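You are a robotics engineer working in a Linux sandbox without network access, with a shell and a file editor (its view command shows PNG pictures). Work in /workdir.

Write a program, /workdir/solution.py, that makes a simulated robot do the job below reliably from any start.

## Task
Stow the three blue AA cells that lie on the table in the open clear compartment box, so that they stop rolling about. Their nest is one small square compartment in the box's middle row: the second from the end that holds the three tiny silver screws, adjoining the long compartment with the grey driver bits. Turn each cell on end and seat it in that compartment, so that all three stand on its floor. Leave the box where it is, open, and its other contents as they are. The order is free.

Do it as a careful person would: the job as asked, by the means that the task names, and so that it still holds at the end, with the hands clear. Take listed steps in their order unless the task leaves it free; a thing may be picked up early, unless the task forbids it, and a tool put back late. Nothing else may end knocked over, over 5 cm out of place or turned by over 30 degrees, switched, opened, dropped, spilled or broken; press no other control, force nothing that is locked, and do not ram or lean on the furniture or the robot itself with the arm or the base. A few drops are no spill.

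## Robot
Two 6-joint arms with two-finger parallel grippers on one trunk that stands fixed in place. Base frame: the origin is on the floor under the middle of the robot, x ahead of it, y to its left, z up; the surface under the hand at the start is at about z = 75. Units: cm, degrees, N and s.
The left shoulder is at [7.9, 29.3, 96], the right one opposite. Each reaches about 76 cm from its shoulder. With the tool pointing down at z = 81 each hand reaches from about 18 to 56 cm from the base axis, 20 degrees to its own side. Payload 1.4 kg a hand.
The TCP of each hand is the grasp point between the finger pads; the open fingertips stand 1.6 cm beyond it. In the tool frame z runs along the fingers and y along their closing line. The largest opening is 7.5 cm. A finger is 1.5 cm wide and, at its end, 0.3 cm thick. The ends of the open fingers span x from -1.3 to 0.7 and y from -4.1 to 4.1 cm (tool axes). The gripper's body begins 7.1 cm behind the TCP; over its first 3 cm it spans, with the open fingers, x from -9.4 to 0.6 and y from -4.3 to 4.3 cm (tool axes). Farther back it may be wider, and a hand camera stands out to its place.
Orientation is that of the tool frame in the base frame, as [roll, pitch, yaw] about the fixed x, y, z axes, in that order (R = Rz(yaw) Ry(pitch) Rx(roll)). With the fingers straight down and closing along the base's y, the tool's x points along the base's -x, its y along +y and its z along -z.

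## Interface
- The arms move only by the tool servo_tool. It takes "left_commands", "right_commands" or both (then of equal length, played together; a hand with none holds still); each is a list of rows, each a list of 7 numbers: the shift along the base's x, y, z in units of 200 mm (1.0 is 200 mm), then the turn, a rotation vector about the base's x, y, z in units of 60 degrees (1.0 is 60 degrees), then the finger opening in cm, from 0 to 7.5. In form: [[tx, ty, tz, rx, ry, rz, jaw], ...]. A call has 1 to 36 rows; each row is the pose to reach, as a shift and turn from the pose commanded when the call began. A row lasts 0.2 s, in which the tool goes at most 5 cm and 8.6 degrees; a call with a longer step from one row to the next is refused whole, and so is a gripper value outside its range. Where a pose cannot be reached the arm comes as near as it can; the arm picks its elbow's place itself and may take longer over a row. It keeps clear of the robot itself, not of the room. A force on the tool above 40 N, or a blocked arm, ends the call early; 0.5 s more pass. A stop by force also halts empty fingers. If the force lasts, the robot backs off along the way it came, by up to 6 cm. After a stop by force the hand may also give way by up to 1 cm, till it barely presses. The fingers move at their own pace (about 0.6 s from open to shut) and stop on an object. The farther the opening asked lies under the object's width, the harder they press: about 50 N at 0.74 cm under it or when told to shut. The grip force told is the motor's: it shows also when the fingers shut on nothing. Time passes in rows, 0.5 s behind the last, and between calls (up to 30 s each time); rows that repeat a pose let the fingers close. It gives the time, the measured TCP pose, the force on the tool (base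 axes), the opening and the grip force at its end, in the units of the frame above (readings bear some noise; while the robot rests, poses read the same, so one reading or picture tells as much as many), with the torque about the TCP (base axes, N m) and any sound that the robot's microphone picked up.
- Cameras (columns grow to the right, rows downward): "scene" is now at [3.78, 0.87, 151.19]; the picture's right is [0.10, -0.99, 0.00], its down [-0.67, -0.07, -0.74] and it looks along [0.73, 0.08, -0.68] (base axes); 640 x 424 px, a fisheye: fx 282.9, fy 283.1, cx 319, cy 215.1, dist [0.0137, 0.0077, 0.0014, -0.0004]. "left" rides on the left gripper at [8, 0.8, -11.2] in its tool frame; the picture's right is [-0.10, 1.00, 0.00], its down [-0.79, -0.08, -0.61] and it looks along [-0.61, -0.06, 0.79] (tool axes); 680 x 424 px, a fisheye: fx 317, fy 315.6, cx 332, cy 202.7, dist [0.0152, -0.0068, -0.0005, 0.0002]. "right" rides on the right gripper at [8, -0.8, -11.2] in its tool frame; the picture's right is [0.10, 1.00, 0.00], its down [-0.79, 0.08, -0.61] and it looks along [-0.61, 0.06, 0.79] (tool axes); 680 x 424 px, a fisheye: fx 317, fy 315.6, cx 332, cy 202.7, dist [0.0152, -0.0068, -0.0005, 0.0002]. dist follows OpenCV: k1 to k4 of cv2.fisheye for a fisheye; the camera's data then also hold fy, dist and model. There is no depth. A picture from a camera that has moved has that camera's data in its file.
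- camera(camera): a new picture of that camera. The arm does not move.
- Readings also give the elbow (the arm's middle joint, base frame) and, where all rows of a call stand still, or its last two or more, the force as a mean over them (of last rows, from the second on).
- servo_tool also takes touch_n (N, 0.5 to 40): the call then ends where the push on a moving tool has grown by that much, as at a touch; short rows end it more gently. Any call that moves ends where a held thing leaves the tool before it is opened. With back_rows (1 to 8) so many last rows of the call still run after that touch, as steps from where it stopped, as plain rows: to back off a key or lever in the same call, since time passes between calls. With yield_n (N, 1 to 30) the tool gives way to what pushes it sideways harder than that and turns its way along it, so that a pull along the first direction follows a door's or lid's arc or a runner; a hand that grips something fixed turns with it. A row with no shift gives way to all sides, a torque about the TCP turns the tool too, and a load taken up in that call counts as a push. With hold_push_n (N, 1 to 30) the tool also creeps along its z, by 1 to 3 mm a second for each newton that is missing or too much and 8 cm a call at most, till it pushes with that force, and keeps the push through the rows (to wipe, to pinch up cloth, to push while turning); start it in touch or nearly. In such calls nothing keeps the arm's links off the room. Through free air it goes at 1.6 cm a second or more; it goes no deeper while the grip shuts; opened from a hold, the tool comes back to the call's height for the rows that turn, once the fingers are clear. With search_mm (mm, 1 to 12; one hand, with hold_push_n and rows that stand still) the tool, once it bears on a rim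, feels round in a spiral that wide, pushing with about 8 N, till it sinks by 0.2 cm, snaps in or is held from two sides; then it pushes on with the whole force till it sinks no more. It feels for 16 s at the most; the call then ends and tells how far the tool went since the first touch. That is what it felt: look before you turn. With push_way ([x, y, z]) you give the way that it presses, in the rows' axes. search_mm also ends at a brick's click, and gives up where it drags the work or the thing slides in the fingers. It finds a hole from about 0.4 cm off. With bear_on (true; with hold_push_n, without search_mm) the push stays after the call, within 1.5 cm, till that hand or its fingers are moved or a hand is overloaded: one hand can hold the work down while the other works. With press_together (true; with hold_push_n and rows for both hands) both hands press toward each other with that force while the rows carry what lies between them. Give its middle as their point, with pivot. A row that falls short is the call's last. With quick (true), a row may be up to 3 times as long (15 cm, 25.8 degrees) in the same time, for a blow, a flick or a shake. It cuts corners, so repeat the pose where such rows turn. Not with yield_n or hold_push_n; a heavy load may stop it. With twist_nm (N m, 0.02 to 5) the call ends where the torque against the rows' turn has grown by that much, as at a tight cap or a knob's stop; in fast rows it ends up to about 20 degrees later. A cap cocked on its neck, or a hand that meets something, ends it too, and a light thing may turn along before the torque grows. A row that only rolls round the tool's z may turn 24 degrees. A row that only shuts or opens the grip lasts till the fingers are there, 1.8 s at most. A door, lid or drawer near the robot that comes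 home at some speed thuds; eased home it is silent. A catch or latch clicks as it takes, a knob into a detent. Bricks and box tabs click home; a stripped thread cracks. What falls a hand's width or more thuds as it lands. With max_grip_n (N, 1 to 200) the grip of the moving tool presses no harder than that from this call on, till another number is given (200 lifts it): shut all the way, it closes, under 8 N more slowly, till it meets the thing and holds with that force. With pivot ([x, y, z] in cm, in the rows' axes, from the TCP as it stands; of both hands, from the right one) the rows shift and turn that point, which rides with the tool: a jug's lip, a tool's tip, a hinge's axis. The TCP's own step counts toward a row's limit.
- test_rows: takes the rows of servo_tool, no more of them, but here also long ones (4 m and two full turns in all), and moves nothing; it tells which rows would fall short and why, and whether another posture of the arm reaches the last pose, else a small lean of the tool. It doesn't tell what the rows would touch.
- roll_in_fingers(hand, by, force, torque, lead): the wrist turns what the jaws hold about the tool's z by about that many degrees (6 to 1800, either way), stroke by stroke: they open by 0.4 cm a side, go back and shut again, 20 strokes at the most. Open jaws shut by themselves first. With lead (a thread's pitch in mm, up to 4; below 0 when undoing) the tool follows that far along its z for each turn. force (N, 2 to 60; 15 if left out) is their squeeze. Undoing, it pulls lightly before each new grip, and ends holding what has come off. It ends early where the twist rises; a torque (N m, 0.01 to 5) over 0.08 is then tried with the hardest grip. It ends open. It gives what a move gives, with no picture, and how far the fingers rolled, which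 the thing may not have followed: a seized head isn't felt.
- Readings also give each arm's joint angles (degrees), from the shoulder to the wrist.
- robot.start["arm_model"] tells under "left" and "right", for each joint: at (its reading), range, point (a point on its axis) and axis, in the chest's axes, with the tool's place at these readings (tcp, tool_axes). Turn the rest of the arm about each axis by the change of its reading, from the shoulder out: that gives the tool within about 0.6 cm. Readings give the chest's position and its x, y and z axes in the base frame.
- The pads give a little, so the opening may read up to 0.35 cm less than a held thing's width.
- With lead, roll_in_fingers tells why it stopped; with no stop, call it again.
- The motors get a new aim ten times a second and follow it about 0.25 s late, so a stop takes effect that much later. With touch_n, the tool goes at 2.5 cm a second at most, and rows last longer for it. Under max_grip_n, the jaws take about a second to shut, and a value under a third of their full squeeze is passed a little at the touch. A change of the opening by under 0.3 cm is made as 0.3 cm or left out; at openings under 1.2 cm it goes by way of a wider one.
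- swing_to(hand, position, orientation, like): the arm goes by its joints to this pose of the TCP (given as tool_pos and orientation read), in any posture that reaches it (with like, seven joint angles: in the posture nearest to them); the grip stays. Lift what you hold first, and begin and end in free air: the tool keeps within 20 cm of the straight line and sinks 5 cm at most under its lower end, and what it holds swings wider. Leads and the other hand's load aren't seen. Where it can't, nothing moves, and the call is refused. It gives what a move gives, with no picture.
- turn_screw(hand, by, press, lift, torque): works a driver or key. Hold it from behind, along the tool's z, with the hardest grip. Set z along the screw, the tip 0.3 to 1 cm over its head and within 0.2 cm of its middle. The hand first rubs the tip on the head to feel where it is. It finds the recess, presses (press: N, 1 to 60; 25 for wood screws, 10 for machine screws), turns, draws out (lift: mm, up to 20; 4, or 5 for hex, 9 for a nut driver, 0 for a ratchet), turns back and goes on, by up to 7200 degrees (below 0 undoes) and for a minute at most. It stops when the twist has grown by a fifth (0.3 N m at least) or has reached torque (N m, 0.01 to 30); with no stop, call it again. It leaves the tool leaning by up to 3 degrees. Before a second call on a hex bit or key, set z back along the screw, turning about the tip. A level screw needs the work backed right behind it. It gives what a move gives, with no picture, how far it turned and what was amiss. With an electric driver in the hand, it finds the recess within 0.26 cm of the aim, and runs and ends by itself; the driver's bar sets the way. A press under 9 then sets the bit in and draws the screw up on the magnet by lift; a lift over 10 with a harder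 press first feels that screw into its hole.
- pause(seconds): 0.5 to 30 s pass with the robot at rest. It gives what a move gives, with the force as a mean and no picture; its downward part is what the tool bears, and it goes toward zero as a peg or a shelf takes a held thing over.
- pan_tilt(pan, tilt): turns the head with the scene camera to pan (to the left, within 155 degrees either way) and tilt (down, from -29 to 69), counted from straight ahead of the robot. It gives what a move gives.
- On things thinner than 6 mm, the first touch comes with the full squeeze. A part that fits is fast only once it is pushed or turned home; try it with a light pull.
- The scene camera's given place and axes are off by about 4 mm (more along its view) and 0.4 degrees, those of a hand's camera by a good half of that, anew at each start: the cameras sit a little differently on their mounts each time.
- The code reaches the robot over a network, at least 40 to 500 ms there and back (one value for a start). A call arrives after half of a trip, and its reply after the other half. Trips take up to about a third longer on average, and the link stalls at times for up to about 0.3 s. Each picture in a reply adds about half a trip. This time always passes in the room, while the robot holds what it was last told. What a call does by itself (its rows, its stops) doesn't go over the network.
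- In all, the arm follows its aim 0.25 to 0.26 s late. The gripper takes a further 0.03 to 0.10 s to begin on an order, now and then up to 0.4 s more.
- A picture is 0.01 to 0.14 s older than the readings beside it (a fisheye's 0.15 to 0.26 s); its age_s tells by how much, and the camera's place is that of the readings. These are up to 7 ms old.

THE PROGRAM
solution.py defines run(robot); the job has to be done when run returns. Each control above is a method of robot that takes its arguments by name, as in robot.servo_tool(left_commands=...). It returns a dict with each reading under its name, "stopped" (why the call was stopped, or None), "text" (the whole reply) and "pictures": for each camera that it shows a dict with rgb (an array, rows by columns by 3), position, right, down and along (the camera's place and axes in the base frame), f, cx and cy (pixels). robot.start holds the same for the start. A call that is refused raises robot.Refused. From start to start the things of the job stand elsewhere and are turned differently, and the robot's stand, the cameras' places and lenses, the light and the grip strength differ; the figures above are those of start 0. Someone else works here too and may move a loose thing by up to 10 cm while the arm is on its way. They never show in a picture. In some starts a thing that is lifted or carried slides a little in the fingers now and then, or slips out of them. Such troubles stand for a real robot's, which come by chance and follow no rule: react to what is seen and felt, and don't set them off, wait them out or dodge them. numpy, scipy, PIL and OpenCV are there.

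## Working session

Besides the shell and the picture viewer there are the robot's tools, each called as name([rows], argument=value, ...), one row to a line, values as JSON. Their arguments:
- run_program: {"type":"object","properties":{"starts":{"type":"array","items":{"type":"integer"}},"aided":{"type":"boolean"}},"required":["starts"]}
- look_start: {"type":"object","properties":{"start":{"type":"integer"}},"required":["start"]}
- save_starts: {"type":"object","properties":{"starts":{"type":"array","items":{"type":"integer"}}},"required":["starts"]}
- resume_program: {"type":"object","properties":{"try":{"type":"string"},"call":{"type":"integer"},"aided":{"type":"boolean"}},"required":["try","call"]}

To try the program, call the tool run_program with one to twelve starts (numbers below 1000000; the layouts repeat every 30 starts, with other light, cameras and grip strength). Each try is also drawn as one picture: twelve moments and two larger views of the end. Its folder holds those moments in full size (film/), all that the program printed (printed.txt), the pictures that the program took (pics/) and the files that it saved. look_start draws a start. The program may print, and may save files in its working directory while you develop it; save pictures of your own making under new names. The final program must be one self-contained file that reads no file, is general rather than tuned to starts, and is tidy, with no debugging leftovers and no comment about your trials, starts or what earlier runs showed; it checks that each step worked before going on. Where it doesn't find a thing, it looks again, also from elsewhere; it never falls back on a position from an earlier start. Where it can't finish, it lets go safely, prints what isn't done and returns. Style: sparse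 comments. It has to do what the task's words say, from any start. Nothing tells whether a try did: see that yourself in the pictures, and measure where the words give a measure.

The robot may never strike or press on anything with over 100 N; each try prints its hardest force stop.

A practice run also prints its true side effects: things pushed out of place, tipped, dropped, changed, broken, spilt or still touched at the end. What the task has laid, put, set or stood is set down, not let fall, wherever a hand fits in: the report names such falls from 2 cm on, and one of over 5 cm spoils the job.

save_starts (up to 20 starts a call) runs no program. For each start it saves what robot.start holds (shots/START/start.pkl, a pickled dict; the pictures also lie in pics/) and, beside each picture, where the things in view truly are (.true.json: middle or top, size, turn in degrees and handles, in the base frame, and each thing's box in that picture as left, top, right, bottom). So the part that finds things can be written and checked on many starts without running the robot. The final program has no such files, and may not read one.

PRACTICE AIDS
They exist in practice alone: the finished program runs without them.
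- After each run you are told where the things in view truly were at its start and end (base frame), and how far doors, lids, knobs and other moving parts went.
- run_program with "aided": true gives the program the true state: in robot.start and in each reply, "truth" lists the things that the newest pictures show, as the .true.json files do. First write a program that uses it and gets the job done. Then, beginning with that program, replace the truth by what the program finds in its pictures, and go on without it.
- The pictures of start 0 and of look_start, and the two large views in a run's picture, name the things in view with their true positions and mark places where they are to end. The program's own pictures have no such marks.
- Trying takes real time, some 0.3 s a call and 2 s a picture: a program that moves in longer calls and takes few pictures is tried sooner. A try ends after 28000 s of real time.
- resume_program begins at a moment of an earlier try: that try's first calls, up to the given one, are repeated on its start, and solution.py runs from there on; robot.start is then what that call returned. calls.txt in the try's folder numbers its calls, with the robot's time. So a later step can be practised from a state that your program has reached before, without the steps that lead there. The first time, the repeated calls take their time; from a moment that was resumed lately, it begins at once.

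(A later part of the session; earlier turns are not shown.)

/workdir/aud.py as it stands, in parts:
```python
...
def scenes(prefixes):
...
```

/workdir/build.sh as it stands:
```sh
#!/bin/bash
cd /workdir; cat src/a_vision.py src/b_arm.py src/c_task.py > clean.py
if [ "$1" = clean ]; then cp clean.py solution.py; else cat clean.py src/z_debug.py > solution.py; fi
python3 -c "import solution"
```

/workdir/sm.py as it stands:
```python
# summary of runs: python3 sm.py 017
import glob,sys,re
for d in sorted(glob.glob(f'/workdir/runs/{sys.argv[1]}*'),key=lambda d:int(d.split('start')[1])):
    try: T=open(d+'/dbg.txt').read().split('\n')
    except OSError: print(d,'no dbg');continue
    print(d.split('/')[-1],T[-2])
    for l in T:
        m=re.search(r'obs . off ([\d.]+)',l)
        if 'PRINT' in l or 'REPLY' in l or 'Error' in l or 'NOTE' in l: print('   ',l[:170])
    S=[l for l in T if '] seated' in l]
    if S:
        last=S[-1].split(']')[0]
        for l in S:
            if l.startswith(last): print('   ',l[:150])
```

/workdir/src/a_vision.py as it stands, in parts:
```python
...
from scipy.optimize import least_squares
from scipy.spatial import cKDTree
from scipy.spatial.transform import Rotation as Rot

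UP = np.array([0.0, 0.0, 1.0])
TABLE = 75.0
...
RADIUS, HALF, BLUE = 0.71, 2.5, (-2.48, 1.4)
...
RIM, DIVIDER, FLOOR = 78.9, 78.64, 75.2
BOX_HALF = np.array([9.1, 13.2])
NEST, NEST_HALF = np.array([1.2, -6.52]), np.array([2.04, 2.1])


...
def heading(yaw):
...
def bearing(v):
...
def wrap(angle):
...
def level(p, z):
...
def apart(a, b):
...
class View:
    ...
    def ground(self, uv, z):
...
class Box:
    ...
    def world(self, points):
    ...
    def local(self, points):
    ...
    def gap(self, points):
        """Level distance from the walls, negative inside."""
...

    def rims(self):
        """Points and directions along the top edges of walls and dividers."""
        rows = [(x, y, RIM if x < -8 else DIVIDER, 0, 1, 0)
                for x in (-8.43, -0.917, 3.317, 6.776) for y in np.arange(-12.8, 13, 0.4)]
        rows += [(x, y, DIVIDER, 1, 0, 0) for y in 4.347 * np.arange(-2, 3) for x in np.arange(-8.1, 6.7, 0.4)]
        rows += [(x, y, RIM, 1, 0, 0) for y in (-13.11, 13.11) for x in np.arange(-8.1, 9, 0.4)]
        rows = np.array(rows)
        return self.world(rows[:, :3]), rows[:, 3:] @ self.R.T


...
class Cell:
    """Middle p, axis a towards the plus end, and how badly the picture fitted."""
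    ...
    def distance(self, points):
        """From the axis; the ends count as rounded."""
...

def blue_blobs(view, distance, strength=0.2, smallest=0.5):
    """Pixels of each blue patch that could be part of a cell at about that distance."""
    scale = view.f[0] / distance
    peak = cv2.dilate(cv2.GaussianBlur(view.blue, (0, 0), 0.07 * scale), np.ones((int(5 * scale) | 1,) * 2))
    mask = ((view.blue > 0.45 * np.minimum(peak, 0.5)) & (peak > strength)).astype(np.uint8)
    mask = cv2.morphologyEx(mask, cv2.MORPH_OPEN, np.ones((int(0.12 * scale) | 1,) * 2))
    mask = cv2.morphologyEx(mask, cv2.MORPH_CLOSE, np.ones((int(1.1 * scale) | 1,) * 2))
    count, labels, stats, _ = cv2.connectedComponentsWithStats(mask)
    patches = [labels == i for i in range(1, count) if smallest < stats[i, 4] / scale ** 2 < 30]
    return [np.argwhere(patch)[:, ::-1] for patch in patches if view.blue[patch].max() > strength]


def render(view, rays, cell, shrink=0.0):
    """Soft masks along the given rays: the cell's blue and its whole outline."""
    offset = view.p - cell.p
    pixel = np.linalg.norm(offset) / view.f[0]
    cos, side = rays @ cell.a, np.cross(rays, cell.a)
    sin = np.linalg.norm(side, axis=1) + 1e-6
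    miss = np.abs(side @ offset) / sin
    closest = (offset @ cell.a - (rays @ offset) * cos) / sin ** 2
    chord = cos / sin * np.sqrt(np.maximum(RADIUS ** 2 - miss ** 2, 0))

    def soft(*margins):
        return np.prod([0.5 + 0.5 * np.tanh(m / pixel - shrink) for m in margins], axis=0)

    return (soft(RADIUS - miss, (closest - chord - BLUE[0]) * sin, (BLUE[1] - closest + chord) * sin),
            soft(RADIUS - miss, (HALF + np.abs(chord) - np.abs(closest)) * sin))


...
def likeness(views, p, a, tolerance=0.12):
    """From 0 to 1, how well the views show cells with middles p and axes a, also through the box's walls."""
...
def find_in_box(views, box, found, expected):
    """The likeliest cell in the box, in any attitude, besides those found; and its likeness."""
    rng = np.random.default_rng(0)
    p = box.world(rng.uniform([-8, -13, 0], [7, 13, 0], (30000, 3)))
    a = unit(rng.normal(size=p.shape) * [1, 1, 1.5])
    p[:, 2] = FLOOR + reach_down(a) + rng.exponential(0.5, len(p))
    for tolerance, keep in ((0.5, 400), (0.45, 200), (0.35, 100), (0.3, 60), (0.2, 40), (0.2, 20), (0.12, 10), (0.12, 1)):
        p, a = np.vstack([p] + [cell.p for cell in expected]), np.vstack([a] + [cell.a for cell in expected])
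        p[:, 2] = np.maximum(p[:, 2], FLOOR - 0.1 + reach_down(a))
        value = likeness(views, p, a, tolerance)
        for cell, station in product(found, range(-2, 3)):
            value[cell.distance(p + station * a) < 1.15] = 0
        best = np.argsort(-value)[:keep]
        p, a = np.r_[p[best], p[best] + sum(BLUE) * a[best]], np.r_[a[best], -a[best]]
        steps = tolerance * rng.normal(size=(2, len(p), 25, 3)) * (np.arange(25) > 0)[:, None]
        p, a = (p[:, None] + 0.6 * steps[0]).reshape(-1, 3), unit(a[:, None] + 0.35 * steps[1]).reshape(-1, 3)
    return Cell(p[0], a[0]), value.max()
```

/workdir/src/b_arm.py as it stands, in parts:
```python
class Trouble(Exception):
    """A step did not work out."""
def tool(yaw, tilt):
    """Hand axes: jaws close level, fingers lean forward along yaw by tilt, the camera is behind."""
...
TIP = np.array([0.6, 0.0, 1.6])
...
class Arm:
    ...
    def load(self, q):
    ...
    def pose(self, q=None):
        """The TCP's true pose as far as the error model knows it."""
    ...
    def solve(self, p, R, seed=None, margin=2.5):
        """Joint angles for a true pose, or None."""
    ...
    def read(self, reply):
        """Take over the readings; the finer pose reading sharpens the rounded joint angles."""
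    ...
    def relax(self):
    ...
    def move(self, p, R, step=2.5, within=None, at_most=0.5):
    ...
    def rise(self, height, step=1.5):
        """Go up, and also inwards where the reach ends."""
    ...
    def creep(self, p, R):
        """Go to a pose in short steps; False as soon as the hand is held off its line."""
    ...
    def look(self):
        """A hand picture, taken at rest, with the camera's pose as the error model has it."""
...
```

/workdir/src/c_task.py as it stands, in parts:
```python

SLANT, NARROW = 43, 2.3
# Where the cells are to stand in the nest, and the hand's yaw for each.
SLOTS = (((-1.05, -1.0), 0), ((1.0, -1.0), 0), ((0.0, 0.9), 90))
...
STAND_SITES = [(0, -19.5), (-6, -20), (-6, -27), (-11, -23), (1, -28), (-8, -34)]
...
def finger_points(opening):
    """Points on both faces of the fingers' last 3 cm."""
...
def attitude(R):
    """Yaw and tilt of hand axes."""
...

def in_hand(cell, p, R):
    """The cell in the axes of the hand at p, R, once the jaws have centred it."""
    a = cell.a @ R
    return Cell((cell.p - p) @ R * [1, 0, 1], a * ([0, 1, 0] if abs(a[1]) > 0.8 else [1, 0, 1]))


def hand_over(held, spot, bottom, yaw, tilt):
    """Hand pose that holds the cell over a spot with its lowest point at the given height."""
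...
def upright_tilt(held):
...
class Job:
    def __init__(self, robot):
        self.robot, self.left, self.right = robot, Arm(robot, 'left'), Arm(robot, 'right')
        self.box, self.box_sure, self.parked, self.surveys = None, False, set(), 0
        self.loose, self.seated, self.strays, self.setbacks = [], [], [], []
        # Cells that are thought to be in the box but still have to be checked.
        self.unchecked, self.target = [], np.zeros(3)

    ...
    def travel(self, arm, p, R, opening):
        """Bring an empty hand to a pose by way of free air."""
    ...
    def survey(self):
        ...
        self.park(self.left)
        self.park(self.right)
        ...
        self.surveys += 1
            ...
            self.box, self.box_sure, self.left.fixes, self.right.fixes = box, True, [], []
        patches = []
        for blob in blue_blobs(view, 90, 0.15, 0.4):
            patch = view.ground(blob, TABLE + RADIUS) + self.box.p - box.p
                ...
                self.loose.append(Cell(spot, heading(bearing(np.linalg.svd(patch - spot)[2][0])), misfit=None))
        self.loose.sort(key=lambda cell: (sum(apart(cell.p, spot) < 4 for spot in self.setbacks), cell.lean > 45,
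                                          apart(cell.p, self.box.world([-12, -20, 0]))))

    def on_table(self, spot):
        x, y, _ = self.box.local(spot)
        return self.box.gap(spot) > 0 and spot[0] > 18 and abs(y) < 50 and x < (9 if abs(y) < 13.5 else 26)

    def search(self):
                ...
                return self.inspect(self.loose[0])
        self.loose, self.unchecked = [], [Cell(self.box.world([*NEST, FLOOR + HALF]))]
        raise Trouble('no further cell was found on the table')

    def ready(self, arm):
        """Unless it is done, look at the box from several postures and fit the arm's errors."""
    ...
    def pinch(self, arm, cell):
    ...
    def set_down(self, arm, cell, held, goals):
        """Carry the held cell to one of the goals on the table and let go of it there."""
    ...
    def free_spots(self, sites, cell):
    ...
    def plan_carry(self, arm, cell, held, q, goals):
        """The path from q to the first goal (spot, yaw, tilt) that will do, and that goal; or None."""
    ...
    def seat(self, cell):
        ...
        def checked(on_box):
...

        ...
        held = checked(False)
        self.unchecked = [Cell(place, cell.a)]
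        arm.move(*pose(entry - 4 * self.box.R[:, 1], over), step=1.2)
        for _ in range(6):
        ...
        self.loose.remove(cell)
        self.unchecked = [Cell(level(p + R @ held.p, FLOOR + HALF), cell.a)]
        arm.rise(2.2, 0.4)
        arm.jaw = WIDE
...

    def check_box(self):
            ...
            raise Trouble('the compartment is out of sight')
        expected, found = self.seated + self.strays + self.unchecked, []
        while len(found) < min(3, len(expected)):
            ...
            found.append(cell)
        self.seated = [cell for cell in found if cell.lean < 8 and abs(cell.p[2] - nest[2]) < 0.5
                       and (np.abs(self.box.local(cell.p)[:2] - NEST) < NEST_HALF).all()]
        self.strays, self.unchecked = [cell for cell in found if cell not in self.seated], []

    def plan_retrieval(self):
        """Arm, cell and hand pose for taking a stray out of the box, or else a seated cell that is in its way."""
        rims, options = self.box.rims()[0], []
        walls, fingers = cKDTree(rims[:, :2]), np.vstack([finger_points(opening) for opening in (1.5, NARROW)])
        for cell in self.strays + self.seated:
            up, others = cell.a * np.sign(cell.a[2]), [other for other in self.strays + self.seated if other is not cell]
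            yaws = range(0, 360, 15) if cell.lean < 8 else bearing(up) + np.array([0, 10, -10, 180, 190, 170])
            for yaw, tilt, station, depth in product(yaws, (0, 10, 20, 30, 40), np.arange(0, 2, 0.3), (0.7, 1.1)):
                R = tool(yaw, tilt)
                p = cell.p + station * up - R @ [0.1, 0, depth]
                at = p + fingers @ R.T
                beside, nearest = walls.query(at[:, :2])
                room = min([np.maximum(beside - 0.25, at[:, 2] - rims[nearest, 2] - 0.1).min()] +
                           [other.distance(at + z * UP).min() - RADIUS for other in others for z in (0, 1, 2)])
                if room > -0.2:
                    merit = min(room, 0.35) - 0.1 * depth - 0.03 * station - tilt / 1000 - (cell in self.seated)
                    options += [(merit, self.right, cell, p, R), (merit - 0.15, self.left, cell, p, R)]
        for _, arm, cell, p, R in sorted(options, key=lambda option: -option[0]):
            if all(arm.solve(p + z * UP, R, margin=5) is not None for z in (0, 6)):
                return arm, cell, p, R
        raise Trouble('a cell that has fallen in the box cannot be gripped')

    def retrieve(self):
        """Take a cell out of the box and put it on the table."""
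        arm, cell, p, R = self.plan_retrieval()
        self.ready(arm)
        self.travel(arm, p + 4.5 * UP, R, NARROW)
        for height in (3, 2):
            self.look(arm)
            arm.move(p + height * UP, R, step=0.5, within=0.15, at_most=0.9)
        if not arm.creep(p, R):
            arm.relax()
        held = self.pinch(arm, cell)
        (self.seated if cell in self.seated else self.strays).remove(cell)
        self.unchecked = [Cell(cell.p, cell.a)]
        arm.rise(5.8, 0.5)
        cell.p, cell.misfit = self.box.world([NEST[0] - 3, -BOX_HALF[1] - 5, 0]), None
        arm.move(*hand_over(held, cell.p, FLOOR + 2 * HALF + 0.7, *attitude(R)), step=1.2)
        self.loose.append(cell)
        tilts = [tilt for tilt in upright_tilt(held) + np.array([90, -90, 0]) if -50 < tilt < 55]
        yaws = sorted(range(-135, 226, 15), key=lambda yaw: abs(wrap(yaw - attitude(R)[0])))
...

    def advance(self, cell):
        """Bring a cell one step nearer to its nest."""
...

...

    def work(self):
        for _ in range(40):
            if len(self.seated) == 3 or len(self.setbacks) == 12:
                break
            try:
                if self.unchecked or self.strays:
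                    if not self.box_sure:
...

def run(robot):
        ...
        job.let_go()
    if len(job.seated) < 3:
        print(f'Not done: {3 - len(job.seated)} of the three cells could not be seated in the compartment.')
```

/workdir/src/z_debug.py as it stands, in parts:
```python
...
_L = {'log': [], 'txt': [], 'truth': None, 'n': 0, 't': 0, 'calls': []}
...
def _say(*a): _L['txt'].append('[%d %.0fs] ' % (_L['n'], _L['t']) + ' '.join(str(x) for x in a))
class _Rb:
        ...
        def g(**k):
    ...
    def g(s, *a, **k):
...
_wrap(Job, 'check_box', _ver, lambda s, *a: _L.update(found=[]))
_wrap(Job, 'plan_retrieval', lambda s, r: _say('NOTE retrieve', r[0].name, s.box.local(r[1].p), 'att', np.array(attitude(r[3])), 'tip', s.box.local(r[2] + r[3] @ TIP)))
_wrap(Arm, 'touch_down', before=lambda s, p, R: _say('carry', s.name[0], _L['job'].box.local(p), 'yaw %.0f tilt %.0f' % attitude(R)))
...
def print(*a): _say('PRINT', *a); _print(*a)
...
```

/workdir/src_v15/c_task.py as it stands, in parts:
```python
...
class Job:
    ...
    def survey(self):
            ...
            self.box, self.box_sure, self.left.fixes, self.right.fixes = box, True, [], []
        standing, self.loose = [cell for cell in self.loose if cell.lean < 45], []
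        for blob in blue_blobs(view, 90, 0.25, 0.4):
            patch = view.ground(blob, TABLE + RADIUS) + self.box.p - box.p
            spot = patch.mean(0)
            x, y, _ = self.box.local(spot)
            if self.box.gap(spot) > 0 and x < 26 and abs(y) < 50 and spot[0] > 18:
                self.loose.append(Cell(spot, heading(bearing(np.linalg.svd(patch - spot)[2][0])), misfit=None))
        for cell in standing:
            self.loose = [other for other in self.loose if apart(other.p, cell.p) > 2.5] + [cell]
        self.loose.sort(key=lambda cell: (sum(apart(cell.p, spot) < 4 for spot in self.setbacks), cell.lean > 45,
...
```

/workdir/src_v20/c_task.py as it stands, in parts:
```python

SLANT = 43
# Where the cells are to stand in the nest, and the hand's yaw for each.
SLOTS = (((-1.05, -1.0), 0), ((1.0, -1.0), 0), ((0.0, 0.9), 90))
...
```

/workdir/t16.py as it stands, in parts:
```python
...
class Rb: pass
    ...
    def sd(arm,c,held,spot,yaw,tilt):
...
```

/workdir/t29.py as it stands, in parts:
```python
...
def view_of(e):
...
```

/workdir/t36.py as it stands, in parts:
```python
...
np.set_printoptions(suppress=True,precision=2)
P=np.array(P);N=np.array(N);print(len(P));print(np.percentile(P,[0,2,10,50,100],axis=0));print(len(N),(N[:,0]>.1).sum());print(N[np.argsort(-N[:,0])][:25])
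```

```bash
cd /workdir && sed -i 's/^P=np.array(P);N=np.array(N);/P=np.array(P);N=np.array(N);N=N[(N[:,3]>-18.5)\&(N[:,1]<.55)];/' t36.py && python3 t36.py 015 016 017 018 019 020 021 | tail -27
```

```text
 [ 0.47  0.46 91.    2.4 ]]
299 28
[[  0.17   0.11 262.    -4.81 -46.58]
 [  0.17   0.09 325.    -1.44 -48.62]
 [  0.17   0.12 233.    -5.07 -46.69]
 [  0.16   0.1  228.     1.01 -45.36]
 [  0.16   0.11 249.    -4.62 -48.64]
 [  0.15   0.1  212.    -5.83 -45.18]
 [  0.15   0.1  227.    -5.29 -48.48]
 [  0.15   0.1  226.    -6.26 -46.38]
 [  0.15   0.08 217.    -6.14 -45.25]
 [  0.13   0.02 228.    -5.66 -46.42]
 [  0.13   0.18  97.    21.77  31.84]
 [  0.12   0.08 243.    -4.87 -46.45]
 [  0.12   0.02 218.    -5.99 -49.73]
 [  0.12   0.19  94.    21.79  31.83]
 [  0.12   0.08 205.    -6.59 -45.9 ]
 [  0.12   0.05 210.    -5.88 -45.36]
 [  0.12   0.21  80.     9.51 -49.67]
 [  0.12   0.03 235.    -5.73 -45.53]
 [  0.12   0.05 307.    -2.14 -49.75]
 [  0.11   0.06 346.    -2.06 -48.09]
 [  0.11   0.22  99.    22.    31.96]
 [  0.11   0.19 102.     8.52 -49.83]
 [  0.11   0.19  92.    21.77  31.82]
 [  0.11   0.08 216.   -10.45 -49.7 ]
 [  0.1    0.04 336.    -7.26 -48.36]]
```

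```bash
cd /workdir && cat > ed.py <<'E'
A,B,C,Z='src/a_vision.py','src/b_arm.py','src/c_task.py','src/z_debug.py'
def sub(path, old, new, count=1):
    s=open(path).read(); assert s.count(old)==count,(s.count(old),path,old[:70]); open(path,'w').write(s.replace(old,new))
def between(path, a, b, new):
    s=open(path).read(); i=s.index(a); j=s.index(b,i); open(path,'w').write(s[:i]+new+s[j:])
E
python3 - <<'E'
from ed import *
between(A,"def blue_blobs(","def render(",'''def patches(mask, fewest, most):
    """Pixels (column, row) of each connected part of a mask with so many pixels."""
    count, labels, stats, _ = cv2.connectedComponentsWithStats(mask)
    return [np.argwhere(labels == i)[:, ::-1] for i in range(1, count) if fewest < stats[i, 4] < most]


def blue_specks(view):
    """Small patches of a head picture that are darker and bluer than what is round them."""
    shade = view.gray / (cv2.medianBlur(view.gray.astype(np.uint8), 25) + 1.0)
    tint = view.blue - cv2.medianBlur(np.clip(128 + 250 * view.blue, 0, 255).astype(np.uint8), 25) / 250 + 128 / 250
    mask = cv2.morphologyEx(((shade < 0.6) | (tint > 0.13)).astype(np.uint8), cv2.MORPH_CLOSE, np.ones((3, 3)))
    return [uv for uv in patches(mask, 10, 170) if tint.T[tuple(uv.T)].max() > 0.135 and shade.T[tuple(uv.T)].min() < 0.55]


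def blue_blobs(view, distance):
    """Blue patches of a hand picture that could be part of a cell at about that distance."""
    scale = view.f[0] / distance
    peak = cv2.dilate(cv2.GaussianBlur(view.blue, (0, 0), 0.07 * scale), np.ones((int(5 * scale) | 1,) * 2))
    mask = ((view.blue > 0.45 * np.minimum(peak, 0.5)) & (peak > 0.2)).astype(np.uint8)
    mask = cv2.morphologyEx(mask, cv2.MORPH_OPEN, np.ones((int(0.12 * scale) | 1,) * 2))
    mask = cv2.morphologyEx(mask, cv2.MORPH_CLOSE, np.ones((int(1.1 * scale) | 1,) * 2))
    return patches(mask, 0.5 * scale ** 2, 30 * scale ** 2)


''')
between(C,"        patches = []\n","        self.loose.sort(",'''        standing, self.loose = [cell for cell in self.loose if cell.lean < 45], []
        for speck in blue_specks(view):
            patch = view.ground(speck, TABLE + RADIUS) + self.box.p - box.p
            spot = patch.mean(0)
            lying = Cell(spot, heading(bearing(np.linalg.svd(patch - spot)[2][0])))
            cell = next((cell for cell in standing if apart(cell.p, spot) < 3), lying)
            if self.on_table(cell.p):
                self.loose.append(Cell(cell.p, cell.a, misfit=None))
''')
sub(C,"return self.box.gap(spot) > 0 and spot[0] > 18 and abs(y) < 50 and x < (9 if abs(y) < 13.5 else 26)","return self.box.gap(spot) > 0 and abs(y) < 50 and -20 < x < (9 if abs(y) < 13.5 else 24)")
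E
cat > /tmp/drop.py <<'E'

# ---- test: let go over the box ----
_rng = None
_creep = Arm.creep
def _drop(s, p, R):
    global _rng
    job = _L['job']
    if _rng is None: _rng = np.random.default_rng(int(abs(job.robot.start['left_tool_pos'][0] * 1000)) + SALT); _L['when'] = set(_rng.choice(4, 2, replace=False)); _L['k'] = -1
    if s.jaw != 0: return _creep(s, p, R)
    _L['k'] += 1
    if _L['k'] not in _L['when']: return _creep(s, p, R)
    p0, R0 = s.pose()
    d = np.array([_rng.uniform(-0.8, 0.8), _rng.choice([_rng.uniform(-5, 0), _rng.uniform(-1.5, 0.5)]), 0])
    s.move(p0 + d - [0, 1.5, 0], R0); s.jaw = 3; s.move(p0 + d + [0, 1.0, 0], R0, step=0.7)
    _say('NOTE DROP', d); s.jaw = 0; s.opening = 0
    raise Trouble('dropped')
Arm.creep = _drop
SALT = 1
E
cp /tmp/drop.py drop.py; ./build.sh && cat drop.py >> solution.py && python3 -c "import solution" && sed -n 1,60p t16.py
```

```text
# offline planning test on all layouts
import pickle,time,sys
exec(open('clean.py').read())
from t12 import truth
np.set_printoptions(suppress=True,linewidth=200,precision=1)
class Rb: pass
for s in range(30):
    rb=Rb();rb.start=pickle.load(open(f'shots/{s}/start.pkl','rb'));B,T=truth(s);job=Job(rb);job.box=Box(*B,0)
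    job.loose=sorted([Cell(t['centre'],-heading(t['yaw'])) for t in T],key=lambda cell: apart(cell.p, job.box.world([-12, -20, 0])))
    job.ready=lambda a:0;out=[];t=time.time()
    job.inspect=lambda c,a=None:setattr(c,'seen_by',job.right)
    job.take=lambda arm,c,g,h:(out.append('%s t%.0f%s'%(arm.name[0],attitude(g(c)[1])[1],'' if h>3 else 'n')),in_hand(c,*g(c)))[1]
    def sd(arm,c,held,spot,yaw,tilt):
        p,R=hand_over(held,spot,TABLE,yaw,tilt);c.p,c.a=p+R@held.p,R@held.a;out.append('>%s%.0f'%(job.box.local(spot)[:2].round().astype(int),yaw))
    job.set_down=sd
    while job.loose:
        c=job.loose[0]
        try:
            for k in range(4):
                if c.lean<45: break
                job.advance(c)
            e,p,yaw,tilt=job.plan_seat();ok=job.feasible(job.right,*top_grasp(c,yaw,tilt),3.6,c) is not None
            out.append('seat %d/%d%s |'%(yaw,tilt,'' if ok else ' BAD'));job.seated.append(Cell(p))
        except Trouble as e: out.append('FAIL '+str(e)+' |')
        job.loose.pop(0)
    print(s,'%.0fs'%(time.time()-t),' '.join(out))
```

```bash
cd /workdir && python3 - <<'E'
s=open('t16.py').read()
s=s.replace("def sd(arm,c,held,spot,yaw,tilt):\n","def sd(arm,c,held,goals):\n        spot,yaw,tilt=job.plan_carry(arm,c,held,job.q,goals)[1]\n")
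s=s.replace("job.take=lambda arm,c,g,h:(","job.take=lambda arm,c,g,h:(setattr(job,'q',arm.solve(*g(c))) or ")
open('t16.py','w').write(s)
E
python3 t16.py | awk '{n=gsub(/FAIL|BAD/,"&"); if(n||NR<4) print} END{print NR}' | cut -c1-220
cat > t37.py <<'E'
# offline: finder + retrieval plan on audit scenes
from aud import *
import time
np.set_printoptions(suppress=True,precision=1)
class Rb: pass
for name,E,b,T in scenes(sys.argv[1:]):
    V=[view_of(e) for e in E[:3]];F=[];s=''
    inb=[t for t in T if b.gap(t)<0]
    for k in range(len(inb)+1):
        c,v=find_in_box(V,b,F,[]);e=min([np.linalg.norm(c.p-t) for t in T] or [9]);s+=' | %.2f l%.0f e%.2f'%(v,c.lean,e)
        if k<len(inb):F.append(c)
    rb=Rb();rb.start=pickle.load(open(f'shots/{int(name.split("start")[1].split()[0])%30}/start.pkl','rb'));job=Job(rb);job.box=b
    job.seated=[c for c in F if c.lean<8 and (abs(b.local(c.p)[:2]-NEST)<NEST_HALF).all()];job.strays=[c for c in F if c not in job.seated]
    if job.strays:
        t=time.time()
        try:
            arm,c,p,R=job.plan_retrieval();s+='  => %s %s lean %.0f att %s tipz %.1f %.1fs'%(arm.name,'stray' if c in job.strays else 'SEATED',c.lean,np.array(attitude(R)),(p+R@TIP)[2],time.time()-t)
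        except Trouble as e: s+='  => none'
    print(name[9:],s)
E
python3 t37.py 021
```

```text
0 2s r t43 >[  0 -20]-90 seat 0/20 | l t10 >[-13  16]45 r t43 >[  0 -20]-90 seat 0/20 | l t0 >[-13  12]75 r t43 >[  0 -20]-90 seat 80/20 |
1 3s r t0 >[ -4 -23]45 r t43 >[  0 -20]-90 seat 0/20 | l t0 >[-13  16]45 r t43 >[  0 -20]-90 seat 0/20 | l t0 >[-13   4]240 r t43 >[  0 -20]-90 seat 90/20 |
2 3s r t10 >[ -4 -23]45 r t43 >[  0 -20]-90 seat 0/20 | l t0 >[-13  12]75 r t43 >[  0 -20]-90 seat 0/26 | l t10 >[-13   4]15 r t43 >[  0 -20]-90 seat 80/26 |
30
24 seat1  | 0.75 l3 e0.10 | 0.46 l86 e5.84
24 drop2  | 0.71 l3 e0.11 | 0.43 l40 e5.12
24 drop3  | 0.84 l45 e0.15 | 0.75 l27 e0.19 | 0.55 l30 e2.22  => right stray lean 27 att [17.5  0. ] tipz 78.4 0.3s
25 seat1  | 0.71 l1 e0.09 | 0.39 l40 e5.14
25 seat2  | 0.68 l2 e0.17 | 0.66 l2 e0.10 | 0.46 l14 e1.27
25 drop3  | 0.71 l1 e0.18 | 0.66 l1 e0.14 | 0.54 l25 e3.71
26 seat1  | 0.74 l1 e0.13 | 0.42 l78 e7.85
26 seat2  | 0.70 l2 e0.09 | 0.70 l1 e0.13 | 0.42 l35 e4.92
26 drop3  | 0.75 l0 e0.14 | 0.71 l2 e0.12 | 0.68 l1 e0.11 | 0.57 l7 e2.03  => right stray lean 0 att [60. 10.] tipz 78.8 1.8s
27 drop1  | 0.50 l27 e1.30
27 drop2  | 0.76 l45 e0.27 | 0.56 l38 e1.56  => right stray lean 45 att [-48.7  40. ] tipz 76.4 0.1s
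27 drop3  | 0.76 l45 e0.26 | 0.72 l31 e0.16 | 0.55 l36 e3.32  => right stray lean 31 att [49.1 10. ] tipz 78.6 0.3s
28 seat1  | 0.69 l1 e0.10 | 0.38 l77 e8.06
28 drop2  | 0.79 l27 e0.22 | 0.77 l44 e0.15 | 0.52 l51 e2.15  => right stray lean 27 att [-46.8   0. ] tipz 78.8 0.2s
28 drop3  | 0.80 l26 e0.18 | 0.79 l42 e0.11 | 0.71 l28 e0.17 | 0.57 l24 e1.71  => right stray lean 26 att [-48.5   0. ] tipz 78.8 0.5s
29 seat1  | 0.74 l1 e0.11 | 0.40 l90 e7.74
29 drop2  | 0.73 l1 e0.15 | 0.42 l74 e7.48
29 drop3  | 0.81 l27 e0.16 | 0.71 l2 e0.16 | 0.48 l52 e2.55  => right stray lean 27 att [-87.9   0. ] tipz 78.0 0.6s
```

```bash
cd /workdir && python3 - <<'E'
from ed import *
sub(A,"from scipy.spatial import cKDTree\n","")
sub(A,"BOX_HALF = np.array([9.1, 13.2])\n","BOX_HALF = np.array([9.1, 13.2])\nWALLS_X, WALLS_Y = (-8.43, -0.917, 3.317, 6.776), (-13.11, -8.694, -4.347, 0, 4.347, 8.694, 13.11)\n")
between(A,"    def rims(self):","        rows = np.array(rows)",'''    def room(self, points, spot):
        """How far points are above the walls, or else inside the compartment that a spot is in."""
        at, margins = self.local(points), []
        for walls, values, middle in zip((WALLS_X, WALLS_Y), at.T, self.local(spot)):
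            i = np.clip(np.searchsorted(walls, middle), 1, len(walls) - 1)
            margins += [values - walls[i - 1], walls[i] - values]
        return np.maximum(np.min(margins, axis=0), at[:, 2] - np.where(self.gap(points) > -0.7, RIM, DIVIDER)) - 0.08

    def rims(self):
        """Points and directions along the top edges of walls and dividers."""
        rows = [(x, y, RIM if x < -8 else DIVIDER, 0, 1, 0) for x in WALLS_X for y in np.arange(-12.8, 13, 0.4)]
        rows += [(x, y, DIVIDER, 1, 0, 0) for y in WALLS_Y[1:-1] for x in np.arange(-8.1, 6.7, 0.4)]
        rows += [(x, y, RIM, 1, 0, 0) for y in WALLS_Y[::6] for x in np.arange(-8.1, 9, 0.4)]
''')
sub(C,'''        rims, options = self.box.rims()[0], []
        walls, fingers = cKDTree(rims[:, :2]), np.vstack([finger_points(opening) for opening in (1.5, NARROW)])
''','''        fingers, options = np.vstack([finger_points(opening) for opening in (1.5, NARROW)]), []
''')
sub(C,'''                beside, nearest = walls.query(at[:, :2])
                room = min([np.maximum(beside - 0.25, at[:, 2] - rims[nearest, 2] - 0.1).min()] +
''','''                room = min([self.box.room(at, p + R @ TIP).min()] +
''')
sub(C,"                if room > -0.2:\n","                if room > -0.25:\n")
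sub(C,"options += [(merit, self.right, cell, p, R), (merit - 0.15, self.left, cell, p, R)]","options += [(merit, self.right, cell, p, R), (merit - 0.15, self.left, cell, p, R)]")
s=open('t37.py').read()
s=s.replace("tipz %.1f %.1fs'%(","tipz %.1f %.1fs room %.2f held %s'%(").replace("time.time()-t)","time.time()-t,b.room(p+finger_points(NARROW)@R.T,p+R@TIP).min(),in_hand(c,p,R).p)").replace("    print(name[9:],s)","    if job.strays: print(name[9:],s[s.index('=>'):])")
open('t37.py','w').write(s)
E
./build.sh; python3 t37.py 021
```

```text
24 drop3 => right stray lean 45 att [39.7 30. ] tipz 76.7 0.2s room 0.00 held [0.1 0.  1.1]
26 drop3 => right stray lean 0 att [60. 10.] tipz 78.8 1.3s room 0.45 held [ 0.4 -0.   2.9]
27 drop2 => right stray lean 45 att [-28.7  30. ] tipz 76.3 0.1s room -0.02 held [0.1 0.  0.7]
27 drop3 => right stray lean 45 att [-29.4  30. ] tipz 76.3 0.2s room -0.02 held [0.1 0.  0.7]
28 drop2 => right stray lean 27 att [-46.8   0. ] tipz 78.8 0.2s room 0.04 held [0.9 0.  2.7]
28 drop3 => right stray lean 26 att [-48.5   0. ] tipz 78.8 0.3s room 0.10 held [ 0.9 -0.   2.7]
29 drop3 => right stray lean 27 att [-87.9   0. ] tipz 78.0 0.3s room 0.34 held [-0.3  0.   1.9]
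```

```bash
cd /workdir && sed -i 's/merit = min(room, 0.35) - 0.1 \* depth - 0.03 \* station - tilt \/ 1000/merit = min(room, 0.35) - 0.1 * depth - 0.05 * abs(station - 1) - tilt \/ 1000/' src/c_task.py && ./build.sh && cat drop.py >> solution.py && python3 -c "import solution" && echo ok
```

```text
ok
```

run_program(starts=[24,27], aided=true)

```text
start 24: the program ran to its end; ended at 568 s after 291 calls; force stops 0; side effects: none; picture: runs/022_start24/film.png
truly, at the start (base frame, cm): aa battery middle [46.4, 17.4, 75.7], turned 120.0 degrees; spare compartment top [42.9, -16.6, 75.2], turned 90.0 degrees; aa battery middle [37.9, -33.7, 75.7], turned -8.0 degrees; aa battery middle [28.2, 18.0, 75.7], turned -74.0 degrees; flat driver bit middle [37.1, -17.4, 75.5], turned -90.0 degrees; cross driver bit middle [37.1, -16.4, 75.5], turned -92.0 degrees; bit holder middle [35.9, -15.1, 75.6], turned 88.0 degrees; servo lead hank middle [49.6, -20.2, 76.7], turned 90.0 degrees; black screw middle [35.0, -12.2, 75.5], turned 44.0 degrees; compartment box middle [41.8, -10.0, 76.9], turned 90.0 degrees; black screw middle [37.4, -10.7, 75.5], turned 83.0 degrees; servo lead hank middle [49.6, -13.9, 76.4], turned 90.0 degrees; steel bolt middle [35.8, -9.3, 75.4], turned 96.0 degrees; steel bolt middle [35.5, -8.9, 75.4], turned -83.0 degrees; hex nut middle [36.2, 2.0, 75.4], turned 176.0 degrees; hex nut middle [34.6, 1.6, 75.4], turned 130.0 degrees
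truly, at the end (base frame, cm): aa battery middle [46.4, 17.4, 75.7], turned 120.0 degrees; spare compartment top [43.1, -16.7, 75.2], turned 90.0 degrees; aa battery middle [43.4, -22.3, 77.6], turned -180.0 degrees; aa battery middle [28.2, 18.0, 75.7], turned -74.0 degrees; rudder middle [58.4, 50.7, 90.6], turned to 0.0 degrees (shut 0.0, open 25.0); flat driver bit middle [37.2, -17.5, 75.5], turned -90.0 degrees; elevator middle [59.1, 50.9, 84.2], turned to -0.0 degrees (shut 0.0, open 25.0); cross driver bit middle [37.2, -16.5, 75.5], turned -92.0 degrees; bit holder middle [36.0, -15.4, 75.7], turned 89.0 degrees; servo lead hank middle [49.7, -20.2, 76.7], turned 90.0 degrees; black screw middle [35.1, -12.4, 75.5], turned 44.0 degrees; tail wheel middle [60.8, 50.6, 76.3], turned to -0.0 degrees (shut 0.0, open 360.0); pliers middle [60.8, -51.7, 75.8], turned -118.0 degrees; black screw middle [37.5, -10.9, 75.5], turned 84.0 degrees; steel bolt middle [35.9, -9.5, 75.4], turned 97.0 degrees; steel bolt middle [35.6, -9.0, 75.4], turned -83.0 degrees
truly, parts that move: rudder turns from 0 (shut) to 25 (open) degrees: 0 at the start, 0 to 0 on the way, 0 at the end; elevator turns from 0 (shut) to 25 (open) degrees: -0 at the start, -0 to -0 on the way, -0 at the end; tail wheel turns from 0 (shut) to 360 (open) degrees: -0 at the start, -0 to -0 on the way, -0 at the end
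Setback: dropped
Setback: dropped
Setback: the jaws missed the cell
Setback: a cell that has fallen in the box cannot be gripped
Setback: a cell that has fallen in the box cannot be gripped
Setback: a cell that has fallen in the box cannot be gripped
Setback: a cell that has fallen in the box cannot be gripped
Setback: a cell that has fallen in the box cannot be gripped
Setback: a cell that has fallen in the box cannot be gripped
Setback: a cell that has fallen in the box cannot be gripped
Setback: a cell that has fallen in the box cannot be gripped
Setback: a cell that has fallen in the box cannot be gripped
Not done: 3 of the three cells could not be seated in the compartment.
seated 0

start 27: the program ran to its end; ended at 864 s after 471 calls; force stops 0; side effects: none; picture: runs/022_start27/film.png
truly, at the start (base frame, cm): aa battery middle [54.0, 6.4, 75.7], turned 31.0 degrees; spare compartment top [52.9, -16.6, 75.2], turned 90.0 degrees; aa battery middle [36.3, -37.4, 75.7], turned -89.0 degrees; aa battery middle [39.8, 14.4, 75.7], turned -143.0 degrees; flat driver bit middle [47.1, -17.4, 75.5], turned -90.0 degrees; bit holder middle [45.9, -15.1, 75.6], turned 88.0 degrees; cross driver bit middle [47.1, -16.4, 75.5], turned -92.0 degrees; black screw middle [47.4, -10.7, 75.5], turned 83.0 degrees; steel bolt middle [45.8, -9.3, 75.4], turned 96.0 degrees; steel bolt middle [45.5, -8.9, 75.4], turned -83.0 degrees; steel bolt middle [45.7, -7.8, 75.4], turned 94.0 degrees; brass bolt middle [46.1, -7.2, 75.4], turned -88.0 degrees; compartment box middle [51.8, -10.0, 76.9], turned 90.0 degrees; steel bolt middle [45.8, -6.3, 75.4], turned 89.0 degrees; servo lead hank middle [59.6, -20.2, 76.7], turned 90.0 degrees;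 nylon wing screw middle [45.5, -4.9, 75.5], turned 90.0 degrees
truly, at the end (base frame, cm): spare compartment top [53.0, -16.6, 75.2], turned 90.0 degrees; aa battery middle [52.3, -17.5, 77.7], turned 164.0 degrees; aa battery middle [52.7, -15.4, 77.7], turned -167.0 degrees; flat driver bit middle [47.1, -17.4, 75.5], turned -90.0 degrees; cross driver bit middle [47.1, -16.4, 75.5], turned -92.0 degrees; bit holder middle [46.0, -15.1, 75.7], turned 88.0 degrees; black screw middle [45.0, -12.2, 75.5], turned 44.0 degrees; rudder middle [68.4, 50.7, 90.6], turned to 0.0 degrees (shut 0.0, open 25.0); black screw middle [47.5, -10.7, 75.5], turned 83.0 degrees; steel bolt middle [45.8, -9.3, 75.5], turned 97.0 degrees; steel bolt middle [45.6, -8.9, 75.5], turned -83.0 degrees; servo lead hank middle [59.6, -20.2, 76.7], turned 90.0 degrees; steel bolt middle [45.7, -7.8, 75.5], turned 94.0 degrees
truly, parts that move: rudder turns from 0 (shut) to 25 (open) degrees: 0 at the start, 0 to 0 on the way, 0 at the end; elevator turns from 0 (shut) to 25 (open) degrees: -0 at the start, -0 to -0 on the way, -0 at the end; compartment box lid turns from 0 (shut) to 181 (open) degrees: 181 at the start, 181 to 181 on the way, 181 at the end
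Setback: dropped
Setback: dropped
seated 3
```

```bash
cd /workdir && grep -v "  fix\|obs \|plan \|cal " runs/022_start24/dbg.txt | sed -n '8,48p' | cut -c1-150; echo; python3 sm.py 022_start27
```

```text
[57 110s] down [0.06 0.04 0.11]
[58 112s] grip 4.5 4.49 tip [  0.06 -18.98  78.52]
[64 124s] grip 0 1.29 tip [ -0.21 -19.35  78.99]
[67 127s] held [ 0.83 -0.    3.21] d [ 0.  -0.   0.1] tilt 18.8 loc [  0.93 -16.29  81.97] yaw 5 lean 1 mis 0.09 ev 0.0 err [ 0.03  0.21 -0.03] yaw -1
[71 132s] held [ 0.83 -0.    3.2 ] d [ 0.   -0.    0.09] tilt 19.1 loc [ 0.47 -7.03 82.21] yaw 177 lean 0 mis 0.10 ev 0.0 err [-0.03  0.07  0.01] yaw 
[73 135s] NOTE DROP [-0.23 -0.39  0.  ]
[73 135s] PRINT Setback: dropped
[74 137s] grip 1 0.99 tip [-0.17 -6.5  83.65]
[84 157s] NOTE stray [ 0.49 -4.92 77.6 ] lean 32+ dir -16 score 0.82 err [ 0.09  0.16 -0.1 ] yaw 167.0 tilt 81
[84 157s] NOTE retrieve right [  1.69 -11.44  77.6 ] att [-25.84  20.  ] tip [  2.34 -11.57  78.48]
[97 173s] NOTE creep blocked [-0.01  0.05  0.53] J3 107
[99 175s] grip 0 1.3 tip [  2.32 -11.54  79.12]
[102 188s] carry r [ -5.18 -29.97  76.87] yaw -75 tilt -38
[110 197s] down [0.04 0.03 0.21]
[111 199s] grip 4.5 4.49 tip [ -5.53 -28.54  76.22]
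[118 216s] NOTE rejected [-5.99 -1.05 77.95] lean 26- dir -73 score 0.43 err [ 1.31 20.03  2.25] yaw 105.0 tilt 92
[124 226s] survey [42.67 -8.85  0.  ] -0.5 [array([ -5.54, -28.19]), array([-13.97,  27.41]), array([ 4.06, 27.56])]
[132 242s] grip 0 1.3 tip [ -5.99 -28.19  75.16]
[133 247s] carry r [ -4.15 -23.15  76.86] yaw 45 tilt 0
[140 255s] down [-0.02 -0.04 -0.02]
[141 256s] grip 4.5 4.5 tip [ -4.59 -23.63  75.23]
[153 279s] grip 0 1.3 tip [ -4.86 -23.92  75.1 ]
[155 291s] carry r [  0.01 -20.57  79.1 ] yaw -90 tilt -47
[163 300s] down [0.14 0.12 0.27]
[164 301s] grip 4.5 4.49 tip [  0.13 -18.85  78.73]
[173 316s] grip 0 1.3 tip [ -0.15 -19.52  78.89]
[176 320s] held [0.86 0.05 3.02] d [-0.03  0.05  0.04] tilt 18.2 loc [  1.04 -16.18  82.14] yaw -4 lean 2 mis 0.06 ev 0.0 err [-0.06  0.12 -0.06] yaw 
[180 325s] held [0.87 0.04 2.97] d [-0.03  0.04 -0.01] tilt 19.0 loc [ 0.55 -7.14 82.24] yaw -178 lean 1 mis 0.07 ev 0.0 err [-0.05  0.06  0.04] yaw 1
[182 328s] NOTE DROP [-0.26 -1.41  0.  ]
[182 328s] PRINT Setback: dropped
[183 330s] grip 1 0.97 tip [ 0.08 -7.73 83.57]
[193 351s] NOTE stray [ 0.47 -4.88 77.57] lean 37+ dir -38 score 0.84 err [-0.13  0.1  -0.03] yaw 141.0 tilt 127
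[193 351s] NOTE retrieve right [  1.67 -11.4   77.57] att [-227.99    0.  ] tip [  2.01 -11.77  77.07]
[204 369s] NOTE creep blocked [-0.08 -0.12  1.86] J3 106
[206 372s] grip 0 0.0 tip [  2.04 -11.86  79.03]
[207 373s] grip 2.3 2.29 tip [  2.04 -11.86  79.03]
[207 373s] PRINT Setback: the jaws missed the cell
[216 394s] NOTE stray [ 0.23 -5.51 77.55] lean 36+ dir 0 score 0.79 err [-0.07  0.17 -0.05] yaw -180.0 tilt 105
[216 394s] PRINT Setback: a cell that has fallen in the box cannot be gripped
[225 415s] NOTE stray [ 0.24 -5.54 77.5 ] lean 38+ dir 0 score 0.81 err [-0.06  0.14 -0.1 ] yaw -180.0 tilt 105
[225 415s] PRINT Setback: a cell that has fallen in the box cannot be gripped

022_start27 [471 864s] end cpu 54
    [239 437s] NOTE DROP [0.45 0.06 0.  ]
    [239 437s] PRINT Setback: dropped
    [249 458s] NOTE stray [ 1.34  3.11 79.25] lean 88- dir -120 score 0.89 err [ 0.04  0.09 -0.15] yaw -119.0 tilt 64
    [249 458s] NOTE stray [ 1.3   0.81 77.9 ] lean 86- dir 81 score 0.63 err [0.3  1.89 0.2 ] yaw 166.0 tilt 90
    [249 458s] NOTE retrieve right [ 2.54 -3.41 79.25] att [60.09 20.  ] tip [ 1.51 -5.23 78.66]
    [278 510s] NOTE rejected [-5.36 -0.95 77.8 ] lean 30- dir -120 score 0.43 err [-4.66  0.03  0.1 ] yaw 167.0 tilt 90
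    [337 625s] NOTE DROP [ 0.46 -1.87  0.  ]
    [337 625s] PRINT Setback: dropped
    [347 647s] NOTE stray [ 0.24 -4.85 77.65] lean 27+ dir -90 score 0.82 err [ 0.04  0.13 -0.05] yaw 92.0 tilt 73
    [347 647s] NOTE retrieve right [  1.44 -11.37  77.65] att [-80.05  30.  ] tip [  1.41 -12.    78.58]
    [380 709s] NOTE rejected [-5.45 -0.57 77.69] lean 20- dir -172 score 0.44 err [-4.75  0.41 -0.01] yaw 166.0 tilt 90
    [468 854s] seated [-0.25  1.19 77.62] lean 2+ dir 147 score 0.70 err [ 0.05  0.07 -0.08] yaw -167.0 tilt 90
    [468 854s] seated [ 1.1  -1.07 77.62] lean 2+ dir 149 score 0.63 err [ 0.1   0.01 -0.08] yaw 164.0 tilt 90
    [468 854s] seated [-0.68 -0.86 77.63] lean 2+ dir -46 score 0.62 err [ 0.02  0.12 -0.07] yaw 164.0 tilt 90
```

```bash
cd /workdir && python3 - <<'E'
from ed import *
sub(A,'''    """The likeliest cell in the box, in any attitude, besides those found; and its likeness."""''','''    """The likeliest cell in the box besides those found, and its score. An expected pose needs less evidence."""''')
sub(A,'''        for cell, station in product(found, range(-2, 3)):''','''        value += 0.12 * np.any([(np.linalg.norm(p - cell.p, axis=1) < 0.8) & (a @ cell.a > 0.99) for cell in expected], axis=0)
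        for cell, station in product(found, range(-2, 3)):''')
between(C,"        expected, found = self.seated + self.strays + self.unchecked, []","        self.seated = [cell for cell in found",'''        found = []
        for _ in range(self.to_find):
            cell, score = find_in_box(views, self.box, found, self.seated + self.strays)
            if score < 0.62:
                break
            found.append(cell)
''')
sub(C,"self.strays, self.unchecked = [cell for cell in found if cell not in self.seated], []","self.strays = [cell for cell in found if cell not in self.seated]\n        self.to_find = len(found) if self.strays else 0")
sub(C,'''        # Cells that are thought to be in the box but still have to be checked.
        self.unchecked, self.target = [], np.zeros(3)''','''        self.to_find, self.target = 0, np.zeros(3)''')
sub(C,"        self.unchecked = [Cell(place, cell.a)]\n","        self.to_find = len(self.seated) + 1\n")
sub(C,"        self.unchecked = [Cell(level(p + R @ held.p, FLOOR + HALF), cell.a)]\n","        self.seated.append(Cell(level(p + R @ held.p, FLOOR + HALF), cell.a))\n")
sub(C,"self.loose, self.unchecked = [], [Cell(self.box.world([*NEST, FLOOR + HALF]))]","self.loose, self.to_find = [], 3")
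sub(C,"if len(self.seated) == 3 or len(self.setbacks) == 12:","if self.done() or len(self.setbacks) == 12:")
sub(C,"if self.unchecked or self.strays:","if self.to_find:")
sub(C,"    def work(self):","    def done(self):\n        return len(self.seated) == 3 and not self.to_find\n\n    def work(self):")
sub(C,'''    if len(job.seated) < 3:
        print(f'Not done: {3 - len(job.seated)} of the three cells could not be seated in the compartment.')''','''    if not job.done():
        print(f'Not done: {len(job.seated)} of the three cells were set in the compartment'
              + (', and the box could not be checked or cleared.' if job.to_find else '.'))''')
between(C,"    def plan_retrieval(self):","    def advance(self",'''    def plan_retrieval(self):
        """Arm, cell, hand pose and opening for taking a stray out of the box, or else a seated cell that is in its way."""
        options = []
        for cell, opening in product(self.strays + self.seated, (2.2, 2.8)):
            fingers = np.vstack([finger_points(opening), finger_points(2 * RADIUS)])
            others = [other for other in self.strays + self.seated if other is not cell]
            for p, R, overlap in stray_grasps(cell):
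                at = p + fingers @ R.T
                room = min([self.box.room(at, p + R @ TIP).min(), opening / 2 - RADIUS] +
                           [other.distance(at + z * UP).min() - RADIUS for other in others for z in (0, 1.5)])
                merit = min(room, 0.5) + 0.5 * min(overlap, 1.2) - 0.05 * abs((p + R @ TIP)[2] - RIM) - 0.7 * (cell in self.seated)
                options += [(merit - 0.15 * (arm is self.left), arm, cell, p, R, opening)
                            for arm in (self.right, self.left) if room > -0.4]
        for _, arm, cell, p, R, opening in sorted(options, key=lambda option: -option[0]):
            if all(arm.solve(p + z * UP, R, margin=5) is not None for z in (0, 6)):
                return arm, cell, p, R, opening
        raise Trouble('a cell that has fallen in the box cannot be gripped')

    def retrieve(self):
        """Take a cell out of the box and put it on the table."""
        arm, cell, p, R, opening = self.plan_retrieval()
        self.ready(arm)
        self.travel(arm, p + 4.5 * UP, R, opening)
        for height in (3.3, 2.3):
            self.look(arm)
            arm.move(p + height * UP, R, step=0.5, within=0.15, at_most=0.9)
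        if not arm.creep(p, R):
            arm.relax()
        held = self.pinch(arm, cell)
        (self.seated if cell in self.seated else self.strays).remove(cell)
        arm.rise(5.8, 0.5)
        beside, (yaw, tilt) = self.box.world([NEST[0] - 3, -BOX_HALF[1] - 5, 0]), attitude(R)
        arm.move(*hand_over(held, beside, FLOOR + 2 * HALF + 0.7, yaw, tilt), step=1.2)
        tilts = [tilt for tilt in upright_tilt(held) + np.array([90, -90, 0]) if -50 < tilt < 55]
        yaws = sorted(range(-135, 225, 15), key=lambda other: abs(wrap(other - yaw)))
        goals = [(spot, yaw, tilt) for tilt, spot, yaw in product(tilts, self.free_spots(STAND_SITES, cell), yaws)]
        self.set_down(arm, cell, held, goals)
        self.loose.append(cell)
        self.to_find -= 1

''')
sub(C,'''def in_hand(cell, p, R):''','''def stray_grasps(cell):
    """Hand poses that pinch a cell in any attitude near its upper end, with the length that the fingers cover."""
    up, stations = cell.a * np.sign(cell.a[2]), np.arange(-2.45, 2.5, 0.1)
    yaws = range(0, 360, 15) if cell.lean < 8 else (bearing(up), bearing(-up))
    for yaw, tilt, station, x in product(yaws, (0, 10, 20, 30, 40), np.arange(-0.4, 1.9, 0.2), (0.4, -0.2, -0.8)):
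        R = tool(yaw, tilt)
        p = cell.p + station * up - R @ [x, 0, 1.35 + 0.32 * x]
        xs, _, zs = ((cell.p + np.outer(stations, up) - p) @ R).T
        overlap = 0.1 * np.count_nonzero((xs < 0.6) & (zs < 1.41 + 0.32 * xs) & (xs > 0.77 * zs - 2.07))
        if 0.55 < overlap < 2.5:
            yield p, R, overlap


def in_hand(cell, p, R):''')
sub(C,"SLANT, NARROW = 43, 2.3\n","SLANT = 43\n")
sub(Z,"'tip', s.box.local(r[2] + r[3] @ TIP))","'tip', s.box.local(r[2] + r[3] @ TIP), r[4], 'room %.2f' % s.box.room(r[2] + finger_points(r[4]) @ r[3].T, r[2] + r[3] @ TIP).min())")
s=open('t37.py').read()
s=s.replace("arm,c,p,R=job","arm,c,p,R,NARROW=job").replace("held %s'","held %s open %.1f'").replace("in_hand(c,p,R).p)","in_hand(c,p,R).p,NARROW)")
open('t37.py','w').write(s)
E
./build.sh; python3 t37.py 021 022_start24 | uniq | head -14
```

```text
24 drop3 => right stray lean 45 att [49.7 30. ] tipz 77.7 0.2s room 0.05 held [1.2 0.  1.7] open 2.2
26 drop3 => right stray lean 0 att [60. 20.] tipz 78.8 4.5s room 0.37 held [ 0.9 -0.   2.8] open 2.2
27 drop2 => right stray lean 45 att [-38.7  30. ] tipz 77.2 0.1s room 0.16 held [ 0.4 -0.   1.5] open 2.2
27 drop3 => right stray lean 45 att [-39.4  30. ] tipz 77.2 0.2s room 0.15 held [ 0.4 -0.   1.5] open 2.2
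28 drop2 => right stray lean 27 att [-46.8   0. ] tipz 79.1 0.2s room 0.42 held [1.2 0.  3.1] open 2.8
28 drop3 => right stray lean 26 att [-48.5   0. ] tipz 79.2 0.4s room 0.47 held [ 1.2 -0.   3.1] open 2.8
29 drop3 => right stray lean 27 att [-257.9   40. ] tipz 78.7 1.2s room 0.49 held [1.7 0.  2. ] open 2.2
24 a84 => right stray lean 32 att [-15.8  30. ] tipz 78.6 0.1s room 0.01 held [1.6 0.  2.1] open 2.2
24 a193 => right stray lean 37 att [-38.  20.] tipz 78.7 0.1s room 0.02 held [ 1.7 -0.   2.4] open 2.2
24 a216 => right stray lean 38 att [0.6 0. ] tipz 78.8 0.1s room -0.19 held [1.5 0.  2.9] open 2.2
24 a225 => right stray lean 36 att [1.6 0. ] tipz 78.9 0.1s room -0.10 held [ 1.5 -0.   2.9] open 2.2
24 a234 => right stray lean 37 att [-0.8  0. ] tipz 78.9 0.1s room -0.09 held [ 1.5 -0.   2.9] open 2.2
24 a243 => right stray lean 39 att [-1.3  0. ] tipz 78.8 0.1s room -0.22 held [ 1.5 -0.   2.9] open 2.2
24 a252 => right stray lean 36 att [0.7 0. ] tipz 78.9 0.1s room -0.06 held [1.5 0.  2.9] open 2.2
```

```bash
cd /workdir && sed -i 's/^SALT = 1/SALT = 2/' drop.py && ./build.sh && cat drop.py >> solution.py && python3 -c "import solution" && echo ok
```

```text
ok
```

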